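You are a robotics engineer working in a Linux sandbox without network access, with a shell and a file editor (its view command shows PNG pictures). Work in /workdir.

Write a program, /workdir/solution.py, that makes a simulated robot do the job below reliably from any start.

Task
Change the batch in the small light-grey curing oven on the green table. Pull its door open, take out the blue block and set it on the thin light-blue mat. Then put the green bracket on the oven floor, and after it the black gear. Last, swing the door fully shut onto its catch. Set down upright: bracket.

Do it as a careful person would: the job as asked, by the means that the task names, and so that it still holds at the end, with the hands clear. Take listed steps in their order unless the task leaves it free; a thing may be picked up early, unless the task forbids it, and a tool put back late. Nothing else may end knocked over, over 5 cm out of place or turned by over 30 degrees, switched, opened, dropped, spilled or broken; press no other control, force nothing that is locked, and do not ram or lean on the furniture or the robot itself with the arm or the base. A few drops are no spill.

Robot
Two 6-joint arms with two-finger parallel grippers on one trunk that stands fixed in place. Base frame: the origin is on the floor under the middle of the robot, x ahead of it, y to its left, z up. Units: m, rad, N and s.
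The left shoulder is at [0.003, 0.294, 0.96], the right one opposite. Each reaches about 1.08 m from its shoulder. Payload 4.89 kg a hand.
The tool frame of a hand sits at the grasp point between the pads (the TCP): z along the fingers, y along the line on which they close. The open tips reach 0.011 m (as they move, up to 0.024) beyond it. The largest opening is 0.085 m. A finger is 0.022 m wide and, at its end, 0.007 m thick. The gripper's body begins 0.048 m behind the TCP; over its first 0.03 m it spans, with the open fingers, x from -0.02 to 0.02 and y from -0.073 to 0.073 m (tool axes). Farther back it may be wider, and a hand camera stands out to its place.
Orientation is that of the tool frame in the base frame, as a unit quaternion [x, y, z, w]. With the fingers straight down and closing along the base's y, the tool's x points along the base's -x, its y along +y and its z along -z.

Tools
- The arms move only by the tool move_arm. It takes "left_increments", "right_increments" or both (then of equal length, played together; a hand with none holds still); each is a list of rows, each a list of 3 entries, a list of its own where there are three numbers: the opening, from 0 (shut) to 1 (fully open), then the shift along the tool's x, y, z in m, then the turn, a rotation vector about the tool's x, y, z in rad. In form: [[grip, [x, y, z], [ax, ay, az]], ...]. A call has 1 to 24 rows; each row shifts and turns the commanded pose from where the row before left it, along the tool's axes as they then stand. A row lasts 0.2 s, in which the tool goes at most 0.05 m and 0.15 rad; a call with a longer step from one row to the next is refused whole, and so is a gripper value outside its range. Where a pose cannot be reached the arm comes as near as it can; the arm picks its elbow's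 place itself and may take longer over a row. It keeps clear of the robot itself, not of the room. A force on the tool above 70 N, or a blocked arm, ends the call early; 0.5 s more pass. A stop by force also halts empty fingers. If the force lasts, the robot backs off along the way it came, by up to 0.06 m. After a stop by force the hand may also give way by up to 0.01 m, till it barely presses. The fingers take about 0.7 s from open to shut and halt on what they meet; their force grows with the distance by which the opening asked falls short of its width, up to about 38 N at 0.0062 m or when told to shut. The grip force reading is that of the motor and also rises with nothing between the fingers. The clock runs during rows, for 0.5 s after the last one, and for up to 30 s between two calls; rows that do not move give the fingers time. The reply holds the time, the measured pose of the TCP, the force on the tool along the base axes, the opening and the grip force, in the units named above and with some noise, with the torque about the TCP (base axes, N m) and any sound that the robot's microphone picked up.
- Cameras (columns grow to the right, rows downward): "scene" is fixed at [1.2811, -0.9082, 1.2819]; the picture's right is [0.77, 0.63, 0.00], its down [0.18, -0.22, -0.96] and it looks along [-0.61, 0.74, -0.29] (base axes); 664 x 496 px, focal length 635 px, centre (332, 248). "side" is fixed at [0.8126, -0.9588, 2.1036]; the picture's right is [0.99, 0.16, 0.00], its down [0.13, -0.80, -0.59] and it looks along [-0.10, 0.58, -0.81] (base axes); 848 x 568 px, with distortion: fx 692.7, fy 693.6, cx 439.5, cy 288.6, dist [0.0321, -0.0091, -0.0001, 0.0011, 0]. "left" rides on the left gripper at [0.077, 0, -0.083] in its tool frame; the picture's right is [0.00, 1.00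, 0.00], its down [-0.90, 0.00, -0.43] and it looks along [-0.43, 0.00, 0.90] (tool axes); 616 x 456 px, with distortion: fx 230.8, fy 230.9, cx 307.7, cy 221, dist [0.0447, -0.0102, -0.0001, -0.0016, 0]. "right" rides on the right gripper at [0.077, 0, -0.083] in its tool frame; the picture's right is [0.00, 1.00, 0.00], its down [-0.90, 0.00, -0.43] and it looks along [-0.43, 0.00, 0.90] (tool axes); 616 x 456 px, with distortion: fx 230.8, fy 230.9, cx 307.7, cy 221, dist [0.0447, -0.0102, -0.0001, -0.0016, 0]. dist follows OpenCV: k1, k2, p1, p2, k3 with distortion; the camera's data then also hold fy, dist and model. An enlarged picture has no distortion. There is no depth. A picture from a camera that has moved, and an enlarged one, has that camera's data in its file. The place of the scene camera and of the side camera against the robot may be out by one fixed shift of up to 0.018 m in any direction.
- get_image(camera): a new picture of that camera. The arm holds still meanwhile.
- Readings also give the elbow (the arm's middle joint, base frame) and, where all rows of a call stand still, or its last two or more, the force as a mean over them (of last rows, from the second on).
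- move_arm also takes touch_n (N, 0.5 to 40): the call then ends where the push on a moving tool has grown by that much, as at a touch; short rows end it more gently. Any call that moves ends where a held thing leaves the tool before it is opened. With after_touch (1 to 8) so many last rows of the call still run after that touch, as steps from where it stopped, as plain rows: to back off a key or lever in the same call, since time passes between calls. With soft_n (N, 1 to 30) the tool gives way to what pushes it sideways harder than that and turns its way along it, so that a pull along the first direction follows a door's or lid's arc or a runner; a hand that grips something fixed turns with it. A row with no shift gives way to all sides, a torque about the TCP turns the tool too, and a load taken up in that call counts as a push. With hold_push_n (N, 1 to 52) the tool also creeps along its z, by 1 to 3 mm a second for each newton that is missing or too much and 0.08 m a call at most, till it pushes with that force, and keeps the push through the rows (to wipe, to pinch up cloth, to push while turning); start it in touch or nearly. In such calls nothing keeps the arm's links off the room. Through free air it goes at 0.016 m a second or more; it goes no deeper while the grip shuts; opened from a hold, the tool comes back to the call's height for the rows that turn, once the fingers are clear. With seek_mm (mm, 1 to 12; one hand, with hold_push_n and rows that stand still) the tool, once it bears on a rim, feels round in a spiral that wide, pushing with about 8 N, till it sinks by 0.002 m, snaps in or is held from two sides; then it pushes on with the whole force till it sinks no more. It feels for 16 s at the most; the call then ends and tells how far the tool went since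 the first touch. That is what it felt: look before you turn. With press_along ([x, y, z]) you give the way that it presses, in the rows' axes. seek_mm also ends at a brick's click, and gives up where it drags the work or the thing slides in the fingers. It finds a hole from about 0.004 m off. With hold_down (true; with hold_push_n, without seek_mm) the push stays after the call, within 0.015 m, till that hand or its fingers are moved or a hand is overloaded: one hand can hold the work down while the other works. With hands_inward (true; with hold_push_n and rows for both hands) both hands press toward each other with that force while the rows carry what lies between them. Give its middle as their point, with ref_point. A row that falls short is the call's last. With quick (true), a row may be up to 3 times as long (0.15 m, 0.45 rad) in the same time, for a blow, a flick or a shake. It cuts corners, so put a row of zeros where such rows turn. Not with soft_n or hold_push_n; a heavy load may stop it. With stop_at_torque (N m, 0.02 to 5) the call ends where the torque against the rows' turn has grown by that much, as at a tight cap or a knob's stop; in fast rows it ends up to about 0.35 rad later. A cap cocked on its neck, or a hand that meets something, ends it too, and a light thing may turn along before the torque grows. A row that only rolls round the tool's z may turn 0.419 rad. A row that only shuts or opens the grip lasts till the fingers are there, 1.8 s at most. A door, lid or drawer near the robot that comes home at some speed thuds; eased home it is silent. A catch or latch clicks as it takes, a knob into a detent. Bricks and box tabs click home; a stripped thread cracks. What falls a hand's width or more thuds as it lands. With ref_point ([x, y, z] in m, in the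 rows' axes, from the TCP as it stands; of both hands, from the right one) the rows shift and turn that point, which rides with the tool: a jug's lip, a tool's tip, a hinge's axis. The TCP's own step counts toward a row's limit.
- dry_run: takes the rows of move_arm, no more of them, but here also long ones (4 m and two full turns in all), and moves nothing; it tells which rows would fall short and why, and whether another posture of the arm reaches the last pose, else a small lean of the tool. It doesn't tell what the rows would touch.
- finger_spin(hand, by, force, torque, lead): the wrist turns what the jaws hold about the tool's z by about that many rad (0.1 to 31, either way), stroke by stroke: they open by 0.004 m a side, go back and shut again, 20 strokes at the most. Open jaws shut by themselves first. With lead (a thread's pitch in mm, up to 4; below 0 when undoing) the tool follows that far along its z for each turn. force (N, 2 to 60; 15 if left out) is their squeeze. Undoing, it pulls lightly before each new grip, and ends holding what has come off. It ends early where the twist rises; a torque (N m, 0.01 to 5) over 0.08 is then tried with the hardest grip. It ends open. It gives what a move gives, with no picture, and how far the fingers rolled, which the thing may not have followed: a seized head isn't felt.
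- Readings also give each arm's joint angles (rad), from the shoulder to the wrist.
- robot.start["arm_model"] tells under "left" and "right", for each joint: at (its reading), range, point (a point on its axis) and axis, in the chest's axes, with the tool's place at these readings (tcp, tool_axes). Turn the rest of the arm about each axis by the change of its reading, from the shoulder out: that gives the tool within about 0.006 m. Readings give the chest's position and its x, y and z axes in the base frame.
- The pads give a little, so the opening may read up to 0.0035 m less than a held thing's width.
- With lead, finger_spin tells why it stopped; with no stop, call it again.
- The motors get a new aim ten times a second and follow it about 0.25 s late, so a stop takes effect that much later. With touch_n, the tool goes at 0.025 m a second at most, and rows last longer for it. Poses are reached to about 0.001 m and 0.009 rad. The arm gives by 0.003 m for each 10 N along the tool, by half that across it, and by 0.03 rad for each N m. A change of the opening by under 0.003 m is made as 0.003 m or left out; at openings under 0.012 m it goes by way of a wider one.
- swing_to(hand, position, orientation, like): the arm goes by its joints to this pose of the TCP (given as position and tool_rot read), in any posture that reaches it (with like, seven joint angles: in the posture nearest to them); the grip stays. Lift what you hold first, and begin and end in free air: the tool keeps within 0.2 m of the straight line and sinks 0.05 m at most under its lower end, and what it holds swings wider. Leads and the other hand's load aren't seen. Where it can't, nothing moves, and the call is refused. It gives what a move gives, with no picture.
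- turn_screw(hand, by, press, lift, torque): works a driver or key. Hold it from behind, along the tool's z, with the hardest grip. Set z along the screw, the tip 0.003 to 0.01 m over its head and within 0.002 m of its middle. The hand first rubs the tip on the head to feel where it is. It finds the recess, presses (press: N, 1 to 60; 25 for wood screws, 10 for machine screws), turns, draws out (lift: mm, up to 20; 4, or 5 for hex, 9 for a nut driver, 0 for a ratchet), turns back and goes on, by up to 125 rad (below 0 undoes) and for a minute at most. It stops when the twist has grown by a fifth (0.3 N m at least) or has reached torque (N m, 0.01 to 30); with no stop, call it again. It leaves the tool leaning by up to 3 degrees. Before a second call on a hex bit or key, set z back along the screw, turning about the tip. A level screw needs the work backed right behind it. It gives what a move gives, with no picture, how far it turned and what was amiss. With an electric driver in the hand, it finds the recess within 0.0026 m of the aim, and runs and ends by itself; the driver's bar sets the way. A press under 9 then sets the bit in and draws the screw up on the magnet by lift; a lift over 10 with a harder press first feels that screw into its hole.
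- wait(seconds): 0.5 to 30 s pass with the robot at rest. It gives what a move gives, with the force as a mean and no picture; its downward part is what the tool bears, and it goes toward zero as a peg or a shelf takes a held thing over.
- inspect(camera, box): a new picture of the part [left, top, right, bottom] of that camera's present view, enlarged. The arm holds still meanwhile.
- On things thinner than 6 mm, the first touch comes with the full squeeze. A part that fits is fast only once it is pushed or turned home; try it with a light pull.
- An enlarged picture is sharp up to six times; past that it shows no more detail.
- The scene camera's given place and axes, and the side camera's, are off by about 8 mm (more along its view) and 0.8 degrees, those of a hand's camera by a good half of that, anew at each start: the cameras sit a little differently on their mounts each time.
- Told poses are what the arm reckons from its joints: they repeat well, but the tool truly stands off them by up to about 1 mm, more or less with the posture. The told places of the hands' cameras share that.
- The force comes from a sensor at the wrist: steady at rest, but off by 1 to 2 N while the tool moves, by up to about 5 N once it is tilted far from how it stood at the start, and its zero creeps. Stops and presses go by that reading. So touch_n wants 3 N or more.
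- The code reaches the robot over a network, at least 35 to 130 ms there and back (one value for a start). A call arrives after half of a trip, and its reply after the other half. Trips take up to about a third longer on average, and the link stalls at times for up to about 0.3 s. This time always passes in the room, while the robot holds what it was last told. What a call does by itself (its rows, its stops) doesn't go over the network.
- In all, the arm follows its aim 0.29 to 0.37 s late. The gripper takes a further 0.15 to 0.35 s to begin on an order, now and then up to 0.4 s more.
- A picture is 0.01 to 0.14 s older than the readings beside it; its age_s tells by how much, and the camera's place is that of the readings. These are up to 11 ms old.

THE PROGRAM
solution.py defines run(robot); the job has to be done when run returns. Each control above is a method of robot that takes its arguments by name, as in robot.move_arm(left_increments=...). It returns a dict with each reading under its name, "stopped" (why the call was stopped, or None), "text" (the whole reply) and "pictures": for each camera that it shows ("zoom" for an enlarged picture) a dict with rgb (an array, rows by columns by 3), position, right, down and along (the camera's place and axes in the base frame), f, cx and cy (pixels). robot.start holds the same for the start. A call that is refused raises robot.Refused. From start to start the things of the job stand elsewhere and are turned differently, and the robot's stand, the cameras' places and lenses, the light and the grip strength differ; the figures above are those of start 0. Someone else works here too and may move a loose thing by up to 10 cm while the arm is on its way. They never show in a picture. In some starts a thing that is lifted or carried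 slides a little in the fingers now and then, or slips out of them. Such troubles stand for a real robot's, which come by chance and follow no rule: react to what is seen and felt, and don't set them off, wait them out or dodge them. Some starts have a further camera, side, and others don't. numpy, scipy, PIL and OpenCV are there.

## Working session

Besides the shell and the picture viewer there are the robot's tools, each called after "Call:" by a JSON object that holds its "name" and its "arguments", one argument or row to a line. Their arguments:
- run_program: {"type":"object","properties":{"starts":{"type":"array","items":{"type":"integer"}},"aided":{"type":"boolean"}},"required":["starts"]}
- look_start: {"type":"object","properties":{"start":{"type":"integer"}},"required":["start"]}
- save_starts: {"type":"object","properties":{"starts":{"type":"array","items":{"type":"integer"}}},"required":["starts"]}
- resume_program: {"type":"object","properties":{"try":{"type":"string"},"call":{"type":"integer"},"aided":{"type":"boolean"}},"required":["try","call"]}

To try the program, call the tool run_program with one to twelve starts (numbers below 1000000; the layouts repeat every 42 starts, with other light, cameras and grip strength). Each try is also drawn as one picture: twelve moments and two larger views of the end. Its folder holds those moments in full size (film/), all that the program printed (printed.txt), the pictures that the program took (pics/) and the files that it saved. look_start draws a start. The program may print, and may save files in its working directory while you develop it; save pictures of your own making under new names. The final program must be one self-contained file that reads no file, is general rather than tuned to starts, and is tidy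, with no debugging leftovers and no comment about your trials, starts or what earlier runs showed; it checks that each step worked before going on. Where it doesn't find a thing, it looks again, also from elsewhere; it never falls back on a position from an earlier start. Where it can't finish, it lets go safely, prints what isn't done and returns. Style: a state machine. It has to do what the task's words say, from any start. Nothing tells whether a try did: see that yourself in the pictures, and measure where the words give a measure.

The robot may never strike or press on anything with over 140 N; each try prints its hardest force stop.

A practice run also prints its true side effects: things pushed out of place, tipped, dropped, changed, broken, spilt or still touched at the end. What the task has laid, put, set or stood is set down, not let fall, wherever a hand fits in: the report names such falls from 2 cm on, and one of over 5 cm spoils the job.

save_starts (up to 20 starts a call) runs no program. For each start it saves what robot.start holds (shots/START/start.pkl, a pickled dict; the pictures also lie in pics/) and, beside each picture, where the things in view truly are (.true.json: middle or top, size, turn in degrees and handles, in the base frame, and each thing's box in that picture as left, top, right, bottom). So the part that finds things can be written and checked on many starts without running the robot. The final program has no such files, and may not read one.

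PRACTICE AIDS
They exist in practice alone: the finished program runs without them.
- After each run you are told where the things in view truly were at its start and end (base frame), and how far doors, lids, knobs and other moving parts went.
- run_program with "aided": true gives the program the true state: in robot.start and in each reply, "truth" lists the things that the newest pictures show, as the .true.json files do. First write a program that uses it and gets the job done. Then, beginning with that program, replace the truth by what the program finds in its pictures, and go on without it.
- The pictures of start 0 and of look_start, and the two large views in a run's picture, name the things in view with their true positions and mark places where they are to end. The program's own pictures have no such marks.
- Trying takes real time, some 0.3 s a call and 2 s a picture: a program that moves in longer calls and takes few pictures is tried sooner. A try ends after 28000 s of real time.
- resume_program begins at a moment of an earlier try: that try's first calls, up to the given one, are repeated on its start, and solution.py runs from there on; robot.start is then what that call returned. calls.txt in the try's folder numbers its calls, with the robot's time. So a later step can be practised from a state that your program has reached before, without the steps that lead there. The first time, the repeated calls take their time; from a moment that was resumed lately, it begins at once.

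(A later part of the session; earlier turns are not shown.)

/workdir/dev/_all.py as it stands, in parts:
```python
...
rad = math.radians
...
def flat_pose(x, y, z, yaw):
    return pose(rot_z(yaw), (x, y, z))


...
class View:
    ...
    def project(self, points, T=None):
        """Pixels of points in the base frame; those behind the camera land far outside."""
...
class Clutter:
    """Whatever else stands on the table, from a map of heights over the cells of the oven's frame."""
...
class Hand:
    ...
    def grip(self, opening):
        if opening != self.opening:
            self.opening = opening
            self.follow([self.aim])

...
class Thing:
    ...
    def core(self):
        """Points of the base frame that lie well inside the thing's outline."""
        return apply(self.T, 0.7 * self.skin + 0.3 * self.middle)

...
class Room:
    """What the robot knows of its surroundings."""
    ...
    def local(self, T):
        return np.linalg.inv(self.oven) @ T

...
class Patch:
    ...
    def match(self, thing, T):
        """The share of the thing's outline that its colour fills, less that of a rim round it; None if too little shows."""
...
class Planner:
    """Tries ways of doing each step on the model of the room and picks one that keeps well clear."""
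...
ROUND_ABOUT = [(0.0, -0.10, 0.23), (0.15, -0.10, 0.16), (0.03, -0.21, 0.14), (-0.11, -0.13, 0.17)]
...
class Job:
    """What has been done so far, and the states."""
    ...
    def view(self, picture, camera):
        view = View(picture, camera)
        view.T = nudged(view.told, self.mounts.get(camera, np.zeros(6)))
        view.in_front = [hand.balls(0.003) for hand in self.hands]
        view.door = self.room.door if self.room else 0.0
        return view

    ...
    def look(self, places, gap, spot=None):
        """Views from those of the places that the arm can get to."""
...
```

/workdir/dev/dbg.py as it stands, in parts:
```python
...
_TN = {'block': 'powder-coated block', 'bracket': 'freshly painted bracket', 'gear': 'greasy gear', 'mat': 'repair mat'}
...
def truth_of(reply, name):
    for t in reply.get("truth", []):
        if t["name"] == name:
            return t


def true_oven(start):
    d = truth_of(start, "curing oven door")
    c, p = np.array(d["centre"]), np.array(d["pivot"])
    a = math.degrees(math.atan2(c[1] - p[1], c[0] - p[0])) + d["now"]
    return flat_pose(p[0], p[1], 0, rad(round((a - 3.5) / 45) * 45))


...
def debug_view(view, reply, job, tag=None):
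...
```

View /workdir/runs/049_start286/film.png

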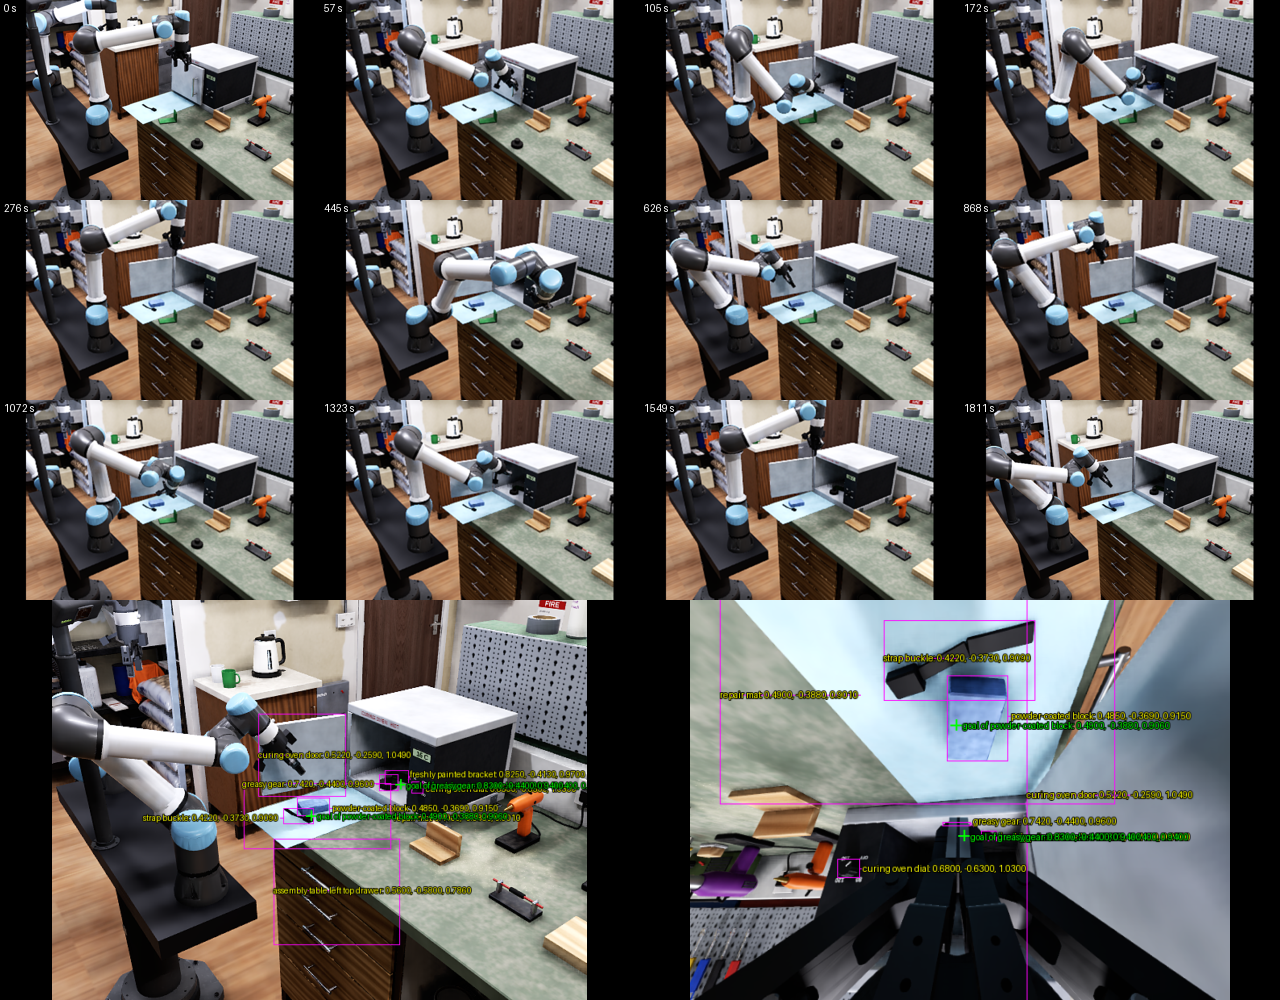

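```bash
cd /workdir; cat > dev/seq.py <<'E'
import sys,glob,re
from PIL import Image, ImageDraw
d,a,n=sys.argv[1],int(sys.argv[2]),int(sys.argv[3])
fs=sorted(glob.glob(f'/workdir/runs/{d}/pics/*.png'),key=lambda f:int(re.match(r'\d+',f.split('/')[-1]).group()))
fs=[f for f in fs if int(re.match(r'\d+',f.split('/')[-1]).group())>=a][:n]
W=Image.new('RGB',(4*400,((len(fs)+3)//4)*296))
for k,f in enumerate(fs):
    im=Image.open(f).convert('RGB').resize((400,296));ImageDraw.Draw(im).text((4,4),f.split('/')[-1],fill='red');W.paste(im,(400*(k%4),296*(k//4)))
W.save('/workdir/dev/m1.png')
E
grep -n "" runs/049_start286/calls.txt | awk '$2>200 && $2<300' | grep -E "get_image|inspect" | head -30; python3 dev/seq.py 049_start286 140 16
```

```text
122:122 203.5 s get_image
125:125 208.2 s get_image
137:137 237.1 s get_image
140:140 240.2 s get_image
143:143 243.2 s get_image
146:146 246.3 s get_image
149:149 250.7 s get_image
152:152 253.6 s get_image
155:155 260.9 s get_image
158:158 263.4 s get_image
161:161 265.8 s get_image
162:162 265.9 s inspect
165:165 268.9 s get_image
166:166 269.0 s inspect
169:169 272.5 s get_image
170:170 272.6 s inspect
173:173 276.9 s get_image
176:176 280.4 s get_image
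179:179 286.8 s get_image
182:182 290.1 s get_image
185:185 296.9 s get_image
```

View /workdir/dev/m1.png

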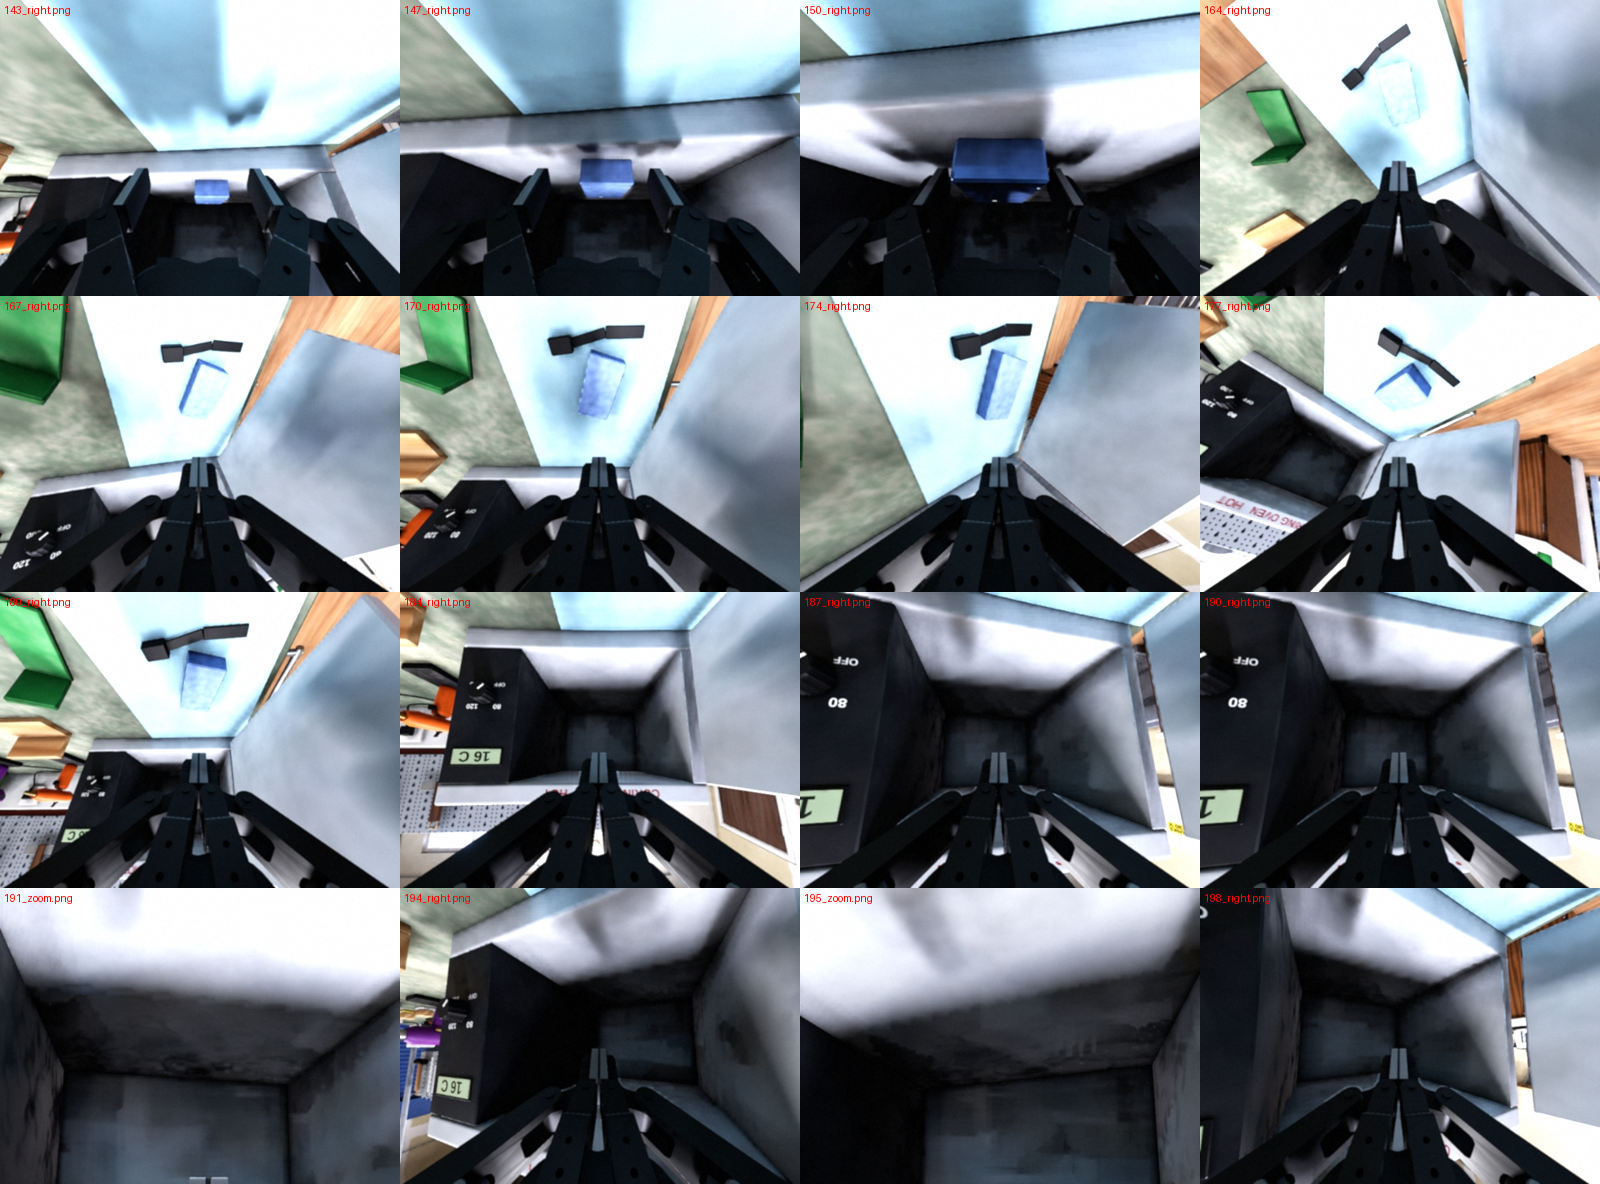

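```bash
cd /workdir; cat dev/build.sh dev/final.py; ls dev; cat src/a_base.py; sed -n 125,140p runs/049_start286/calls.txt
```

```text
#!/bin/bash
# build.sh [exp file] : dev build
cd /workdir
if [ -n "$1" ]; then cat $(ls src/*.py) dev/dbg.py $1 > solution.py; else cat src/*.py dev/dbg.py > solution.py; fi
python3 -m py_compile solution.py
import glob, re, py_compile
parts = []
for f in sorted(glob.glob('/workdir/src/*.py')):
    lines = [l for l in open(f).read().splitlines() if '# DBG' not in l]
    parts.append('\n'.join(lines).strip('\n'))
open('/workdir/solution.py', 'w').write('\n\n\n'.join(parts) + '\n')
py_compile.compile('/workdir/solution.py')
_all.py
_e.py
blocks.py
build.sh
cams.pkl
ck.py
cmp.py
dbg.py
dl.sh
ed.py
ends.py
ev.py
exp1.py
exp2.py
exp3.py
exp4.py
exp5.py
exp6.py
exp7.py
exp_drop.py
exp_fault.py
exp_glance.py
exp_probe.py
exph.py
fake.py
feas.py
final.py
final_v1.py
final_v2.py
inoven.pkl
layouts.py
lib.py
lk.py
log.sh
m1.png
m2.png
mc.py
mcf.py
measure.py
mont.py
o1.txt
o2.txt
pv.py
real.py
seq.py
sol_020.py
sol_027.py
sol_029.py
src_old
src_v2
src_v3
src_v4
src_v5
summ.py
summ2.py
t1.py
t10.py
t11.py
t12.py
t13.py
t14.py
t15.py
t16.py
t17.py
t18.py
t19.py
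t2.py
t20.py
t21.py
t22.py
t23.py
t24.py
t25.py
t26.py
t27.py
t28.py
t29.py
t3.py
t30.py
t31.py
t32.py
t33.py
t34.py
t35.py
t36.py
t37.py
t38.py
t39.py
t4.py
t40.py
t41.py
t42.py
t43.py
t44.py
t45.py
t46.py
t47.py
t48.py
t49.py
t5.py
t50.py
t51.py
t52.py
t53.py
t54.py
t6.py
t7.py
t8.out
t8.py
t9.py
"""Changes the batch in the curing oven.

The robot finds the oven, the mat and the loose things in its pictures. It opens the door, sets the block on the mat,
stands the bracket and then the gear on the oven's floor and shuts the door onto its catch. Each move is tried out
on a model of the room first, and each step is checked before the next begins. The states are the methods of Job.
"""

import collections
import itertools
import math

import cv2
import numpy as np
from scipy import ndimage, optimize
from scipy.spatial.transform import Rotation

rad = math.radians
UP = np.array([0.0, 0.0, 1.0])


class Trouble(Exception):
    """A step could not be carried out."""


# ---------------------------------------------------------------------------
# Poses and cameras
# ---------------------------------------------------------------------------

def pose(rot=None, pos=None):
    T = np.eye(4)
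    if rot is not None:
        T[:3, :3] = rot
    if pos is not None:
        T[:3, 3] = pos
    return T


def rot_z(angle):
    c, s = math.cos(angle), math.sin(angle)
    return np.array([[c, -s, 0.0], [s, c, 0.0], [0.0, 0.0, 1.0]])


def turned_onto(a, b):
    """The least turn that takes one direction onto another."""
    return Rotation.align_vectors([b], [a])[0].as_matrix()


def flat_pose(x, y, z, yaw):
    return pose(rot_z(yaw), (x, y, z))


def yaw_of(T):
    return math.atan2(T[1, 0], T[0, 0])


def apply(T, points):
    return np.asarray(points, float) @ T[:3, :3].T + T[:3, 3]


def shifted(T, step):
    """The pose, or each of the poses, moved by a step given in the base frame."""
    T = np.array(T)
    T[..., :3, 3] += step
    return T


def backed(T, distance):
    """The tool pose drawn back along its fingers."""
    return shifted(T, -distance * T[:3, 2])


def nudged(T, twist):
    """The pose moved by a shift and a rotation vector in its own axes."""
    return T @ pose(Rotation.from_rotvec(twist[3:]).as_matrix(), twist[:3])


def wrap(angle):
    return (angle + np.pi) % (2 * np.pi) - np.pi


def tool_axes(heading, pitch, roll=0.0):
    """Tool axes for fingers that point along `heading`, `pitch` below level.

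    With roll 0 the jaws close level and the camera is on top; with roll pi it is underneath.
    """
    ch, sh, cp, sp = math.cos(heading), math.sin(heading), math.cos(pitch), math.sin(pitch)
    level = np.array([[sp * ch, sh, cp * ch], [sp * sh, -ch, cp * sh], [cp, 0.0, -sp]])
    return level @ rot_z(roll)


def pose_gap(A, B):
    turn = Rotation.from_matrix(A[:3, :3].T @ B[:3, :3]).magnitude()
    return float(np.linalg.norm(A[:3, 3] - B[:3, 3])), float(turn)


def between(A, B, step=0.01, turn=0.05):
    """Poses on the straight way from A (left out) to B."""
    far, angle = pose_gap(A, B)
    n = max(1, math.ceil(far / step), math.ceil(angle / turn))
    vec = Rotation.from_matrix(A[:3, :3].T @ B[:3, :3]).as_rotvec()
    t = np.arange(1, n + 1)[:, None] / n
    out = np.tile(np.eye(4), (n, 1, 1))
    out[:, :3, :3] = A[:3, :3] @ Rotation.from_rotvec(t * vec).as_matrix()
    out[:, :3, 3] = A[:3, 3] + t * (B[:3, 3] - A[:3, 3])
    return out


def through(corners, step=0.025, turn=0.12):
    """Poses on the straight ways from each corner to the next, the first corner included."""
    return np.vstack([corners[0][None]] + [between(a, b, step, turn) for a, b in zip(corners, corners[1:])])


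class View:
    """A picture with the place and lens of its camera."""

    def __init__(self, picture, camera):
        self.camera = camera
        self.rgb = np.ascontiguousarray(picture["rgb"], np.uint8)
        axes = np.column_stack([picture["right"], picture["down"], picture["along"]])
        self.told = pose(Rotation.from_matrix(axes).as_matrix(), picture["position"])
        self.T = self.told
        self.f = np.array([picture["f"], picture.get("fy", picture["f"])], float)
        self.c = np.array([picture["cx"], picture["cy"]], float) - 0.5
        self.dist = np.array(picture.get("dist", np.zeros(5)), float)
        self.size = np.array(self.rgb.shape[1::-1])
        self.in_front, self.door = [], 0.0

    def _distorted(self, x, y):
        k1, k2, p1, p2, k3 = self.dist
        r2 = np.minimum(x * x + y * y, 3.5)
        gain = 1 + r2 * (k1 + r2 * (k2 + r2 * k3))
        return (x * gain + 2 * p1 * x * y + p2 * (r2 + 2 * x * x),
                y * gain + p1 * (r2 + 2 * y * y) + 2 * p2 * x * y)

    def project(self, points, T=None):
        """Pixels of points in the base frame; those behind the camera land far outside."""
        T = self.T if T is None else T
        p = (np.asarray(points) - T[:3, 3]) @ T[:3, :3]
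        depth = np.maximum(p[..., 2], 1e-3)
        x, y = np.clip(p[..., 0] / depth, -9, 9), np.clip(p[..., 1] / depth, -9, 9)
        if self.dist.any():
            x, y = self._distorted(x, y)
        x = np.where(p[..., 2] > 0.01, x, 99.0)
        return np.stack([x, y], -1) * self.f + self.c

    def inside(self, pixels, margin=0.0):
        return ((pixels >= margin) & (pixels <= self.size - 1 - margin)).all(-1)

    def grey(self):
        return cv2.cvtColor(self.rgb, cv2.COLOR_RGB2GRAY).astype(np.float32)

    def unblocked(self):
        """1 where none of the balls `in_front` (the robot) covers the picture, else 0."""
        mask = np.ones(self.rgb.shape[:2], np.float32)
        for middles, radii in self.in_front:
            depths = (middles - self.T[:3, 3]) @ self.T[:3, 2]
            for pixel, radius, depth in zip(self.project(middles), radii, depths):
                if depth > 1.2 * radius and self.inside(pixel, -300):
                    cv2.circle(mask, pixel.round().astype(int).tolist(), int(1.1 * self.f[0] * radius / depth + 2), 0.0, -1)
        return mask


125 208.2 s get_image
126 210.7 s move_arm
127 212.0 s move_arm
128 218.9 s move_arm
129 220.1 s move_arm
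130 222.4 s move_arm
131 226.2 s move_arm
132 227.5 s move_arm
133 232.3 s move_arm
134 234.0 s move_arm
135 236.0 s move_arm
136 237.1 s wait
137 237.1 s get_image
138 239.1 s move_arm
139 240.2 s wait
140 240.2 s get_image
```

```bash
cd /workdir; cat src/f_things.py src/d_motion.py; cat dev/debug*.py 2>/dev/null | head -150
```

```text
# ---------------------------------------------------------------------------
# The loose things. Each has its origin under its middle and x along its length.
# ---------------------------------------------------------------------------

Grasp = collections.namedtuple("Grasp", "hold opening width cost skew", defaults=[0.0])


def tip_pose(point, heading, pitch, roll=0.0, opening=0.0):
    """The tool pose at which the lowest edge of the fingertips lies at `point`."""
    level = tool_axes(heading, pitch)
    return pose(level @ rot_z(roll), point + level @ (0.011, 0, -tip_reach(opening)))


def grasps(edges, headings, openings, width):
    """Grasps from each heading, with the fingertips' lowest edge at each place (point, set-back, cost)."""
    return [Grasp(tip_pose(point - rot_z(rad(heading)) @ (back, 0, 0), rad(heading), rad(pitch), roll, width),
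                  opening, width, cost + 0.3 * (max(openings) - opening))
            for point, back, cost in edges for heading in headings for opening in openings
            for pitch in (24, 28, 33, 39, 45, 52, 60, 70, 80) for roll in (0, np.pi)]


def pinches(point, closing, opening, width):
    """Grasps from all round the line on which the jaws close, with the fingertips a little past the point."""
    first = turned_onto((0, 1, 0), closing)
    turns = [first @ Rotation.from_euler("YZ", (angle, roll), degrees=True).as_matrix()
             for angle in range(0, 360, 15) for roll in (0, 180)]
    return [Grasp(backed(pose(R, point), tip_reach(width) - 0.008), opening, width, 0.002) for R in turns]


class Thing:
    """A thing made of boxes or, if round, of upright cylinders.

    `ups` are its directions that can point up when it is at rest, `halfway` those from which it can be set upright.
    `pinches` serve where the usual grasps can't.
    """

    def __init__(self, name, boxes, yaws, ups, halfway, grasp_list, pinch_list, is_round=False):
        self.name, self.boxes, self.is_round = name, np.array(boxes), is_round
        self.yaws, self.ups, self.halfway = np.radians(yaws), ups, halfway
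        self.grasps, self.pinches = grasp_list, pinch_list
        self.T = None
        ring = np.array([(math.cos(a), math.sin(a)) for a in np.arange(16) * np.pi / 8])
        self.parts = [np.array([(*(hi[0] * xy), z) for xy in ring for z in (lo[2], hi[2])] if is_round
                               else list(itertools.product(*zip(lo, hi)))) for lo, hi in self.boxes]
        self.corners = np.vstack(self.parts)
        self.skin = self.corners if is_round else np.unique(np.vstack(
            [np.linspace(a, b, 5) for part in self.parts for a in part for b in part if (a != b).sum() == 1]), axis=0)
        self.middle = self.skin.mean(0)

    def rest(self, up):
        """The thing's pose when it rests with this direction up and its middle over the origin."""
        R = turned_onto(np.divide(up, np.linalg.norm(up)), UP)
        return pose(R, (*-(R @ self.middle)[:2], -(self.corners @ R[2]).min()))

    def core(self):
        """Points of the base frame that lie well inside the thing's outline."""
        return apply(self.T, 0.7 * self.skin + 0.3 * self.middle)

    def obstacle(self, T=None, touchable=False, doubt=0.0):
        """The thing as an obstacle, widened by the doubt about its place."""
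        boxes = self.boxes + doubt * np.array([(-1, -1, 0), (1, 1, 0)])
        return Boxes(self.T if T is None else T, boxes, touchable, self.is_round, 0.016 + doubt)


def make_block():
    square = grasps([((0, 0, 0.004), back, 0.06 * back) for back in (-0.004, 0.01, 0.024)], (0, 180), (0.078,), 0.05)
    askew = [grasp._replace(skew=rad(skew), cost=grasp.cost + 0.0025) for grasp in square for skew in (-8, 8)]
    return Thing("block", [((-0.045, -0.025, 0), (0.045, 0.025, 0.025))], yaws=range(0, 180, 45),
                 ups=np.eye(3), halfway=[(1, 0, 0), (-1, 0, 0)], grasp_list=square + askew,
                 pinch_list=pinches((0, 0, 0.017), (0, 1, 0), 0.082, 0.05) + pinches((0, 0, 0.0125), UP, 0.06, 0.025))


def make_bracket():
    foot, leg = ((-0.05, -0.025, 0), (0.05, 0.025, 0.006)), ((-0.05, -0.025, 0), (-0.044, 0.025, 0.06))
    faces = [((-0.047, 0, 0.019), -0.005, 0.0), ((-0.047, 0, 0.034), 0.002, 0.002)]
    return Thing("bracket", [foot, leg], yaws=range(0, 360, 45),
                 ups=[*np.eye(3), (0, -1, 0), (-54, 0, -94)], halfway=[(0, 1, 0), (0, -1, 0)],
                 grasp_list=grasps(faces, (90, 270), (0.036, 0.026), 0.006),
                 pinch_list=(pinches((-0.047, 0, 0.036), (1, 0, 0), 0.036, 0.006) + pinches((0.015, 0, 0.003), UP, 0.036, 0.006)
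                             + pinches((-0.045, 0, 0.04), (0, 1, 0), 0.075, 0.05)))


def make_gear():
    disc, hub = ((-0.03, -0.03, 0), (0.03, 0.03, 0.02)), ((-0.0125, -0.0125, 0), (0.0125, 0.0125, 0.04))
    spokes = [rot_z(rad(angle))[0] for angle in range(0, 360, 15)]
    return Thing("gear", [disc, hub], yaws=[0], is_round=True,
                 ups=[UP, (1, 0, 0), (20, 0, -17.5), (1e-6, 0, -1)], halfway=spokes[::2],
                 grasp_list=grasps([((0, 0, 0.024), -0.001, 0.0)], range(0, 360, 15), (0.052, 0.042), 0.025),
                 pinch_list=[grasp for spoke in spokes[:12] for grasp in pinches((0, 0, 0.016), spoke, MAX_OPENING, 0.0615)])


class Room:
    """What the robot knows of its surroundings."""

    def __init__(self, oven):
        self.oven, self.door = oven, 0.0
        self.block, self.bracket, self.gear = self.things = make_block(), make_bracket(), make_gear()
        cells = Clutter.cells()
        self.clutter = Clutter(oven, np.where(cells[..., 1] > 0, 0.25, 0.1) * (cells[..., 0] > 0.3))
        self.mat = self.tone = self.mat_tone = None

    def local(self, T):
        return np.linalg.inv(self.oven) @ T

    def in_oven(self, T):
        x, y, z = self.local(T)[:3, 3]
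        return bool(CAVITY_LO[0] < x < CAVITY_HI[0] and 0 < y < CAVITY_HI[1] and FLOOR_Z - 0.005 < z < CAVITY_HI[2])

    def mat_margin(self, points):
        """How far inside the mat's outline points lie."""
        return (MAT_HALF - np.abs(apply(np.linalg.inv(self.mat), points)[..., :2])).min(-1)

    def level(self, point):
        return MAT_Z if self.mat is not None and self.mat_margin(point) > -0.02 else TABLE_Z

    def under(self, T):
        """The resting pose straight below a pose."""
        over_floor = self.in_oven(flat_pose(*T[:2, 3], FLOOR_Z, 0.0))
        return flat_pose(*T[:2, 3], FLOOR_Z if over_floor else self.level(T[:3, 3]), yaw_of(T))

    def stands(self, T):
        """Whether a thing at this pose stands upright on the table, the mat or the oven's floor."""
        return bool(T[2, 2] > 0.999 and abs(T[2, 3] - self.under(T)[2, 3]) < 0.004)

    def door_gap(self, thing, T):
        """How far a thing at this pose stays from the swinging door; a low one passes under it."""
        x, y, z = apply(self.local(T), thing.skin).T
        swept = (z > DOOR_LO[2]) & (y < DOOR_HI[1]) & (x > -0.1)
        return float(np.hypot(x, y)[swept].min(initial=9.0) - DOOR_HI[0])

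    def table_top(self):
        """What the shoulders' housings have to keep off."""
        if self.mat is None:
            return [Boxes(self.oven, [((-0.14, -0.40, 0), (2.4, 0.6, 1))])]
        return [Boxes(self.oven, [((-0.05, TABLE_EDGE, 0), (2.4, 0.6, 1))]), Boxes(self.mat, [((*-MAT_HALF, -1), (*MAT_HALF, 1))])]

    def fixtures(self):
        return [Boxes(self.oven, oven_walls()[1:] + [DIAL, BACK_WALL]), Boxes(self.oven, [oven_walls()[0], BENCH], True),
                Boxes(np.eye(4), ROBOT_BODY), self.clutter]

    def obstacles(self, without=None):
        return (self.fixtures() + [Boxes(door_pose(self.oven, self.door), door_boxes())]
                + [thing.obstacle() for thing in self.things if thing.T is not None and thing is not without])


# ---------------------------------------------------------------------------
# Moving a hand
# ---------------------------------------------------------------------------

class Hand:
    """One arm with its gripper; turns poses into the rows of move_arm."""

    def __init__(self, robot, side):
        self.robot, self.side = robot, side
        self.arm = Arm(side, robot.start)
        self.reading = robot.start
        self.aim = self.measured()
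        self.opening = MAX_OPENING
        self.heard_click = False
        self.snags = []

    def read(self, name):
        return np.array(self.reading[f"{self.side}_{name}"], float)

    def measured(self):
        return pose(Rotation.from_quat(self.read("tool_rot")).as_matrix(), self.read("position"))

    def joints(self):
        return np.delete(self.read("joint angles"), 2)

    def width(self):
        return float(self.read("grip_width"))

    def balls(self, padding):
        tool = np.vstack([hand_balls(self.width()), finger_balls(self.width())])
        parts = self.arm.balls(self.joints(), tool)
        return np.vstack([middles[0] for middles, _ in parts]), np.concatenate([radii for _, radii in parts]) + padding

    def feel(self, poses, **options):
        """Goes through the poses, one a row. Returns why it was stopped, or None."""
        grip = float(np.clip(self.opening / MAX_OPENING, 0, 1))
        for first in range(0, len(poses), 24):
            rows, before = [], self.aim
            for T in poses[first:first + 24]:
                step = np.linalg.inv(before) @ T
                rows.append([grip, step[:3, 3].tolist(), Rotation.from_matrix(step[:3, :3]).as_rotvec().tolist()])
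                before = T
            self.reading = self.robot.move_arm(**{f"{self.side}_increments": rows}, **options)
            self.aim = before
            self.heard_click |= "click" in self.reading["text"]
            debug_move(self, len(rows), options)  # DBG
            remarks = [line for line in self.reading["text"].splitlines() if "out of reach" in line or "leant on" in line]
            why = self.reading["stopped"] or "; ".join(remarks)
            if why or "hold_push_n" in options:
                self.aim = self.measured()
            if why:
                return why
        return None

    def follow(self, poses, **options):
        why = self.feel(poses, **options)
        if why:
            if "left the tool" not in why:
                self.snags.append(self.arm.wrists(self.joints())[0])
            raise Trouble(why)

    def line(self, *corners, step=0.03, **options):
        self.follow(through([self.aim, *corners], step)[1:], **options)

    def travel(self, way):
        """Follows the corners of a way through joint space."""
        fine = np.vstack([np.linspace(a, b, 2 + int(np.abs(b - a).max() / 0.01))[1:] for a, b in zip(way, way[1:])])
        path = self.arm.forward(fine)
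        turns = Rotation.from_matrix(path[:-1, :3, :3].transpose(0, 2, 1) @ path[1:, :3, :3]).magnitude()
        shifts = np.linalg.norm(np.diff(path[:, :3, 3], axis=0), axis=1)
        cost = np.max([turns / 0.135, shifts / 0.045, np.abs(np.diff(fine, axis=0)).max(1, initial=0) / 0.2], 0)
        progress = np.append(0, np.cumsum(cost))
        marks = np.linspace(0, progress[-1], math.ceil(progress[-1]) + 1)[1:]
        q = np.column_stack([np.interp(marks, progress, column) for column in fine.T])
        self.follow(through([self.aim, *self.arm.forward(np.vstack([q[:-1], way[-1:]]))], 0.049, 0.145)[1:])

    def grip(self, opening):
        if opening != self.opening:
            self.opening = opening
            self.follow([self.aim])

    def lower(self, depth, force):
        """Sinks by up to `depth` until the hand meets something. Returns whether it did."""
        why = self.feel(between(self.aim, shifted(self.aim, -depth * UP), 0.0015), touch_n=force)
        if why and "as much as was asked" not in why:
            raise Trouble(why)
        return bool(why)

    def rest(self):
        self.reading = self.robot.wait(seconds=0.5)
        far, turn = pose_gap(self.aim, self.measured())
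        if far > 0.004 or turn > 0.025:
            debug_note("resync", round(far, 4), round(turn, 3))  # DBG
            self.aim = self.measured()
```

```bash
cd /workdir; cat dev/dbg.py; cat dev/exp_probe.py | head -60; grep -n "def viewpoint" -A32 src/h_plans.py
```

```text
import time as _time, pickle as _pickle
_OUT = open("moves.txt", "w") if __name__ != "_all" else None
_TN = {'block': 'powder-coated block', 'bracket': 'freshly painted bracket', 'gear': 'greasy gear', 'mat': 'repair mat'}
_TRUTH = {}


def debug_note(*a):
    if _OUT:
        print(*a, file=_OUT, flush=True)


def debug_state(job, state):
    debug_note(f"== {state.__name__} {job.thing.name if job.thing else ''} [{job.robot._n}] cpu={_time.process_time():.0f}")


def debug_move(hand, n, options):
    r = hand.reading
    g = pose_gap(hand.aim, hand.measured())
    snd = [l[:130] for l in r["text"].split("\n") if not l.startswith(("left_", "right_", "chest", "clock", "left joints", "right joints", "stopped", "stops so"))]
    debug_note(f"  [{hand.robot._n}] t={r['clock']:.1f} {hand.side[0]} n={n} {list(options) or ''} off={g[0]*1000:.1f}mm/{g[1]:.3f} F={hand.read('ft_force').round(1)} w={hand.width():.4f} gf={hand.read('grasp_force')} {(r['stopped'] or '')[:160]} {snd or ''}")


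def truth_of(reply, name):
    for t in reply.get("truth", []):
        if t["name"] == name:
            return t


def true_oven(start):
    d = truth_of(start, "curing oven door")
    c, p = np.array(d["centre"]), np.array(d["pivot"])
    a = math.degrees(math.atan2(c[1] - p[1], c[0] - p[0])) + d["now"]
    return flat_pose(p[0], p[1], 0, rad(round((a - 3.5) / 45) * 45))


_TAG = [""]


def debug_tag(t):
    _TAG[0] = t


def debug_carried(job):
    if "truth" in job.robot.start and _CARRY_PICS:
        debug_tag("carried")
        job.picture(job.hand)


_CARRY_PICS = False


def debug_view(view, reply, job, tag=None):
    tag = tag or _TAG[0]
    if tag == "dim":
        debug_note("dim")
    if job.room is None:
        return
    d = dict(view.__dict__)
    d["rgb"] = cv2.imencode(".png", view.rgb)[1].tobytes()
    room = job.room
    d["ctx"] = dict(n=job.robot._n, oven=room.oven, mat=room.mat, tone=room.tone, things={t.name: t.T for t in room.things}, aim=job.hand.aim,
                    tcp=job.hand.measured(), width=job.hand.width(), thing=job.thing and job.thing.name, hold=job.step.grasp.hold if isinstance(job.step, Move) else None, mounts=job.mounts, mat_tone=room.mat_tone,
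                    heights=room.clutter.heights.astype(np.float16), joints=[h.joints() for h in job.hands])
    for t in reply.get("truth", []):
        _TRUTH[t["name"]] = t
    with open("views.pkl", "ab") as f:
        _pickle.dump((tag, d, reply.get("truth", [])), f)
    if tag in ("lifted", "carried", "check") and truth_of(reply, _TN[job.thing.name]):
        t = truth_of(reply, _TN[job.thing.name])
        T = job.thing.T if tag == "check" else job.hand.measured() @ np.linalg.inv(job.step.grasp.hold)
        debug_note("  truth", tag, debug_error(job.thing, T, t), {k: v for k, v in t.items() if k in ("tilt", "lean", "up", "upright")})


def debug_error(thing, T, t):
    sym = {"block": 180, "bracket": 360, "gear": 1e-3}[thing.name]
    e = (np.array([*t["centre"][:2], t["foot_top_z"][0]]) - T[:3, 3]) @ T[:3, :3] * 1000
    return f"err {e.round(1)} {(t['yaw'] - math.degrees(yaw_of(T)) + sym / 2) % sym - sym / 2:.0f}deg h={t['foot_top_z'][1] - t['foot_top_z'][0]:.3f}"


def debug_place(room, T):
    L = room.local(T)
    return f"({L[0, 3]:.3f},{L[1, 3]:.3f},{L[2, 3]:.3f},{math.degrees(yaw_of(L)):.0f})"


def debug_found(job, thing, found, in_oven):
    t = _TRUTH.get(_TN[thing.name])
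    debug_note("found", thing.name, found and f"{debug_place(job.room, found[0])} q={found[1]:.2f} " + (debug_error(thing, found[0], t) if t else ""))
    if t and (t["foot_top_z"][0] > 0.93) == in_oven and t["tilt"] < 5 and (found is None or found[1] < 0.3 or np.linalg.norm(found[0][:2, 3] - t["centre"][:2]) > 0.015):
        debug_note("VISION FAIL", thing.name, job.robot._n)
    return found


def debug_door(job, angle):
    debug_note(f"door seen {math.degrees(angle):.1f} believed {math.degrees(job.room.door):.1f} true", _TRUTH.get("curing oven door", {}).get("now"))


def debug_plan(job):
    m, room = job.step, job.room
    if isinstance(m, Shove):
        return debug_note("shove", "drag" if m.presses else "twist", round(m.score, 3), debug_place(room, m.end))
    g = m.carry[-1] @ m.grasp.hold
    z = room.local(g)[:3, 2]
    debug_note(f"plan {job.thing.name} {m.score * 1000:.0f}mm p{math.degrees(math.asin(-z[2])):.0f}{'u' if g[2, 0] < 0 else ''} h{math.degrees(math.atan2(z[1], z[0])):.0f} w{m.grasp.width} z{max(T[2, 3] for T in m.carry):.3f} {debug_place(room, m.carry[0])} -> {debug_place(room, m.carry[-1])}")


def debug_oven(robot, oven, what):
    if "truth" in robot.start:
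        D = np.linalg.inv(true_oven(robot.start)) @ oven
        debug_note(what, "oven error", ((apply(D, (0.2, 0.02, 0))[:2] - (0.2, 0.02)) * 1000).round(1), round(math.degrees(yaw_of(D)), 2))
    else:
        debug_note(what)


def debug_lying(job, thing, found):
    t = _TRUTH.get(_TN[thing.name])
    s = None
    if found:
        T = found[0]
        P = apply(T, thing.corners)
        c = apply(T, (thing.corners.min(0) + thing.corners.max(0)) / 2)
        s = f"{debug_place(job.room, T)} tilt {math.degrees(math.acos(np.clip(T[2, 2], -1, 1))):.0f} z {P[:, 2].min():.3f}..{P[:, 2].max():.3f} q={found[1]:.2f}"
        if t:
            s += f" err {((c - t['centre']) * 1000).round()}"
    debug_note("lying", thing.name, s, t and f"TRUE tilt {t['tilt']} z {t['foot_top_z']}", f"[{job.robot._n}]")


def debug_drop(job, before, T):
    pass


def debug_fits(thing, fits, possible):
    top = max(f[0] for f in fits)
    seen = {}
    for k, (s, T) in enumerate(fits):
        key = ("g" if k < 8 else "r") + str(round(math.degrees(math.acos(np.clip(T[2, 2], -1, 1))) / 10) * 10) + ("" if possible(T) else "x")
        seen[key] = max(seen.get(key, -9), s / top)
    _FITS[0] = " ".join(f"{k}:{v:.2f}" for k, v in sorted(seen.items(), key=lambda kv: -kv[1])[:5])
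    debug_note("  fits", _FITS[0])


_FITS = [""]


def _frames(arm, q):
    "axes (mirrored back) and origins of the forearm's end, the wrist and the flange's housing"
    L = arm._links(np.atleast_2d(q))
    z, link = L[4][0][:, :, 2], L[3][0][:, :, 0]
    F = np.stack([link, np.cross(z, link), z], -1)
    return [(L[2][0], L[3][1]), (L[3][0], L[3][1]), (F, L[4][1] - HAND_LENGTH * z)]


def _probe(self):
    room, hand, arm = self.room, self.hand, self.hand.arm
    room.oven = true_oven(self.robot.start)
    hand.grip(0.0)
    rng = np.random.default_rng(1)
    sp = self.planner.space(0.0)
    inv = np.linalg.inv(room.oven)
    faces = {"table": (2, 0.900, 1, (0.03, -0.27, 0), (0.7, -0.04, 9)), "top": (2, 1.1985, 1, (0.04, 0.06, 0), (0.36, 0.34, 9)),
             "side": (0, 0.3972, 1, (-9, 0.06, 0.95), (9, 0.34, 1.16)), "left": (0, -0.004, -1, (-9, 0.06, 0.95), (9, 0.34, 1.16)),
             "door": (1, 0.0046, -1, (0.03, -9, 0.96), (0.2, 9, 1.14))}
    cands = []
    nf = len(Arm.FLANGE)
    for _ in range(12):
        q = rng.uniform(arm.low, arm.high, (40000, 6))
        q[:, 5] = rng.uniform(-2.6, 2.6, len(q))
        q = q[arm.allowed(q) & (q[:, 4] > 0.33) & (q[:, 4] < 2.72) & (q[:, 1] > -0.3) & (q[:, 1] < 1.3)]
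        W = apply(inv, arm._links(q)[3][1] * arm.mirror + arm.base)
        q = q[(W[:, 0] > -0.3) & (W[:, 0] < 0.8) & (W[:, 1] > -0.4) & (W[:, 2] > 0.95) & (W[:, 2] < 1.45)]
        P = arm.balls(q, sp.tool[::3])
        groups = [(P[2][0], P[2][1]), (P[3][0], P[3][1]), (P[4][0][:, :nf], P[4][1][:nf]), (P[4][0][:, nf:], P[4][1][nf:])]
        groups = [(apply(inv, m), r) for m, r in groups]
        for name, (ax, at, sg, lo, hi) in faces.items():
            n = np.zeros(3)
            n[ax] = -sg
            nb = room.oven[:3, :3] @ n
            for k in range(3):
                m, r = groups[k]
                if k == 0:
                    m, r = m[:, -7:], r[-7:]
                g = sg * (m[..., ax] - at) - r
                i = g.argmin(1)
                near = m[np.arange(len(m)), i]
                ok = (g.min(1) > 0.02) & (g.min(1) < 0.09) & (near > lo).all(1) & (near < hi).all(1)
                if name == "table":
                    ok &= np.abs(room.mat_margin(apply(room.oven, near))) > 0.04
                if not ok.any():
                    continue
                T = arm.forward(q[ok])
                d = g.min(1)[ok]
                qa, oka = arm.inverse(shifted(T, (d - 0.036)[:, None] * nb))
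                qb, okb = arm.inverse(shifted(T, (d + 0.012)[:, None] * nb))
                good = oka & okb & (np.abs(qa - qb).max(1) < 0.35)
                qa, qb = qa[good], qb[good]
                if not len(qa):
                    continue
                Pb = arm.balls(qb, sp.tool)
                gb = [(Pb[2][0], Pb[2][1]), (Pb[3][0], Pb[3][1]), (Pb[4][0][:, :nf], Pb[4][1][:nf]), (Pb[4][0][:, nf:], Pb[4][1][nf:]), (Pb[1][0], Pb[1][1])]
                solid = [sp.obstacles[j] for j in (0, 1, 4)]
                rest = [o for o in sp.obstacles if o not in solid]
                good = sp.gaps(qa) > 0.022
68:    def viewpoint(self, eye, target, gap):
69-        """A posture with the hand's camera near `eye` and turned to `target` (both in the oven's frame), or None."""
70-        tilt = Rotation.from_rotvec((0, rad(8), 0)).as_matrix()
71-        for spread in (0.05, 0.11):
72-            poses, costs = [], []
73-            for shift in spread * np.array(list(itertools.product((0, -1, 1, -2, 2), (0, -1, 1, 2), (0, 0.8)))):
74-                at = eye + shift
75-                if shielded(at, target + 0.01 * UP, self.room.door):
76-                    continue
77-                x, y, z = target - at
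78-                for spin in np.radians(np.arange(0, 360, 30)):
79-                    R = tool_axes(math.atan2(y, x), math.atan2(-z, math.hypot(x, y)), spin) @ tilt
80-                    poses.append(self.room.oven @ pose(R, at - R @ HAND_CAMERA))
81-                    costs.append(6 * np.linalg.norm(shift) - 0.5 * abs(R[0, 1]))
82-            q, _ = self.arm.inverse(np.array(poses))
83-            gaps = self.space(self.hand.opening).rate(np.array(poses))
84-            if (gaps >= gap).any():
85-                costs = np.array(costs) + 0.12 * np.abs(q - self.hand.joints()).sum(1) - 10 * np.minimum(gaps, gap + 0.02)
86-                return q[np.argmin(np.where(gaps >= gap, costs, np.inf))]
87-        return None
88-
89-    def swing(self, start, ends, hooked):
90-        """How to hold the handle while the door goes from one angle to the first of `ends` that suits.
91-
92-        A hooked hand starts aslant, with one finger behind the handle.
93-        """
94-        room, best = self.room, None
95-        standing = room.fixtures() + [thing.obstacle() for thing in room.things if thing.T is not None] + [Balls(*self.other.balls(0.03))]
96-        styles = np.radians(list(itertools.product(range(-50, 51, 10), range(-60, 61, 10), (55, 45, 35, 22), (180, 0))))
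97-        costs = 0.008 * np.abs(np.abs(styles[:, 0]) - hooked * rad(50)) + 0.002 * np.abs(styles[:, 1] - styles[:, 0])
98-        costs += 0.004 * (styles[:, 2] > rad(50))
99-
100-        def hold(style, angle):
```

```bash
cd /workdir; cp -r src dev/src_v6; cat > dev/exp_glare.py <<'E'


def _glare(self):
    room = self.room
    room.oven = true_oven(self.robot.start)
    room.door = rad(101)
    self.hand, self.other = self.hands[::-1]
    self.planner = Planner(room, self.hand, self.other)
    room.clutter = Clutter(room.oven, room.clutter.heights * 0.7)
    t = truth_of(self.robot.start, _TN["block"])
    room.block.T = flat_pose(*t["centre"][:2], t["foot_top_z"][0], rad(t["yaw"]))
    at = room.local(room.block.T)[:3, 3]
    print(at)
    self.hand.grip(0.0)
    for off in [(0.0, -0.05, 0.27), (0.09, -0.13, 0.24)] + ROUND_ABOUT:
        vs = self.look([(at + off, at)], 0.022)
        for v in vs:
            px = v.project(room.block.core())
            low, high = px.min(0), px.max(0)
            m = 25 + 0.25 * (high - low).max()
            box = np.clip([low - m, high + m], 0, v.size).astype(int).ravel().tolist()
            r = self.robot.inspect(camera=self.hand.side, box=box)
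            debug_view(self.view(r["pictures"]["zoom"], self.hand.side), r, self, "zoom")


def run(robot):
    job = Job(robot)
    job.room = Room(true_oven(robot.start))
    _glare(job)
E
dev/build.sh dev/exp_glare.py; tail -30 dev/dbg.py | head -5; grep -n "_n\b" dev/dbg.py | head -3
```

```text
def debug_lying(job, thing, found):
    t = _TRUTH.get(_TN[thing.name])
    s = None
15:    debug_note(f"== {state.__name__} {job.thing.name if job.thing else ''} [{job.robot._n}] cpu={_time.process_time():.0f}")
22:    debug_note(f"  [{hand.robot._n}] t={r['clock']:.1f} {hand.side[0]} n={n} {list(options) or ''} off={g[0]*1000:.1f}mm/{g[1]:.3f} F={hand.read('ft_force').round(1)} w={hand.width():.4f} gf={hand.read('grasp_force')} {(r['stopped'] or '')[:160]} {snd or ''}")
63:    d["ctx"] = dict(n=job.robot._n, oven=room.oven, mat=room.mat, tone=room.tone, things={t.name: t.T for t in room.things}, aim=job.hand.aim,
```

Call:
{"name": "resume_program", "arguments": {
  "try": "049_start286",
  "call": 137,
  "aided": true
}}

```text
start 286: the program ran to its end; ended at 255 s after 25 calls; force stops 0; side effects: none; picture: runs/050_start286/film.png
truly, at the start (base frame, m): curing oven door middle [0.679, -0.432, 1.049], turned to 0.0 degrees (shut 0.0, open 105.0); powder-coated block middle [0.836, -0.472, 0.952], turned 116.0 degrees; repair mat middle [0.49, -0.388, 0.901], turned 90.0 degrees; freshly painted bracket middle [0.424, -0.568, 0.93], turned 156.0 degrees; floor of the curing oven top [0.83, -0.44, 0.94], turned -90.0 degrees; greasy gear middle [0.402, -0.845, 0.92], turned 120.0 degrees; curing oven dial middle [0.68, -0.63, 1.03], turned to -0.0 degrees (shut 0.0, open 270.0); strap buckle middle [0.422, -0.373, 0.909],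 turned 98.0 degrees; wooden box corner middle [0.62, -0.773, 0.935], turned -90.0 degrees; assembly table left top drawer middle [0.56, -0.58, 0.786], slid to 0.0 (shut 0.0, open 0.383)
truly, at the end (base frame, m): curing oven door middle [0.522, -0.259, 1.049], turned to 102.5 degrees (shut 0.0, open 105.0); powder-coated block middle [0.485, -0.369, 0.915], turned 165.0 degrees; repair mat middle [0.49, -0.388, 0.901], turned 90.0 degrees; freshly painted bracket middle [0.424, -0.568, 0.93], turned 156.0 degrees; floor of the curing oven top [0.83, -0.44, 0.94], turned -90.0 degrees; greasy gear middle [0.402, -0.845, 0.92], turned 120.0 degrees; strap buckle middle [0.422, -0.373, 0.909], turned 98.0 degrees; curing oven dial middle [0.68, -0.63, 1.03], turned to -0.0 degrees (shut 0.0, open 270.0); assembly table left top drawer middle [0.56, -0.58, 0.786], slid to 0.0 (shut 0.0, open 0.383); assembly table left second drawer middle [0.56, -0.58, 0.686], slid to 0.0 (shut 0.0, open 0.383)
truly, parts that move: curing oven door turns from 0 (shut) to 105 (open) degrees: 0 at the start, 0 to 102.5 on the way, 102.5 at the end; curing oven dial turns from 0 (shut) to 270 (open) degrees: -0 at the start, -0 to -0 on the way, -0 at the end; assembly table left top drawer slides from 0 (shut) to 383 (open) mm: 0 at the start, 0 to 0 on the way, 0 at the end; glue gun switch turns from 0 (shut) to 50 (open) degrees: -0 at the start, -0 to -0 on the way, -0 at the end; glue gun trigger slides from 0 (shut) to 3 (open) mm: -0 at the start, -0 to -0 on the way, -0 at the end; glue stick slides from 0 (shut) to 45 (open) mm: 0 at the start, 0 to 0 on the way, 0 at the end; assembly table left second drawer slides from 0 (shut) to 383 (open) mm: 0 at the start, 0 to 0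 on the way, 0 at the end; assembly table left third drawer slides from 0 (shut) to 383 (open) mm: 0 at the start, 0 to 0 on the way, 0 at the end
[ 0.087 -0.185  0.903]
```

```bash
cd /workdir; python3 dev/final.py; python3 dev/seq.py 050_start286 0 16; ls runs/050_start286 runs/050_start286/pics
```

```text
runs/050_start286:
calls.txt
film
film.png
moves.txt
pics
printed.txt
solution.py
views.pkl

runs/050_start286/pics:
165_right.json
165_right.png
169_right.json
169_right.png
170_zoom.json
170_zoom.png
173_right.json
173_right.png
174_zoom.json
174_zoom.png
178_right.json
178_right.png
179_zoom.json
179_zoom.png
182_right.json
182_right.png
183_zoom.json
183_zoom.png
186_right.json
186_right.png
187_zoom.json
187_zoom.png
190_right.json
190_right.png
191_zoom.json
191_zoom.png
```

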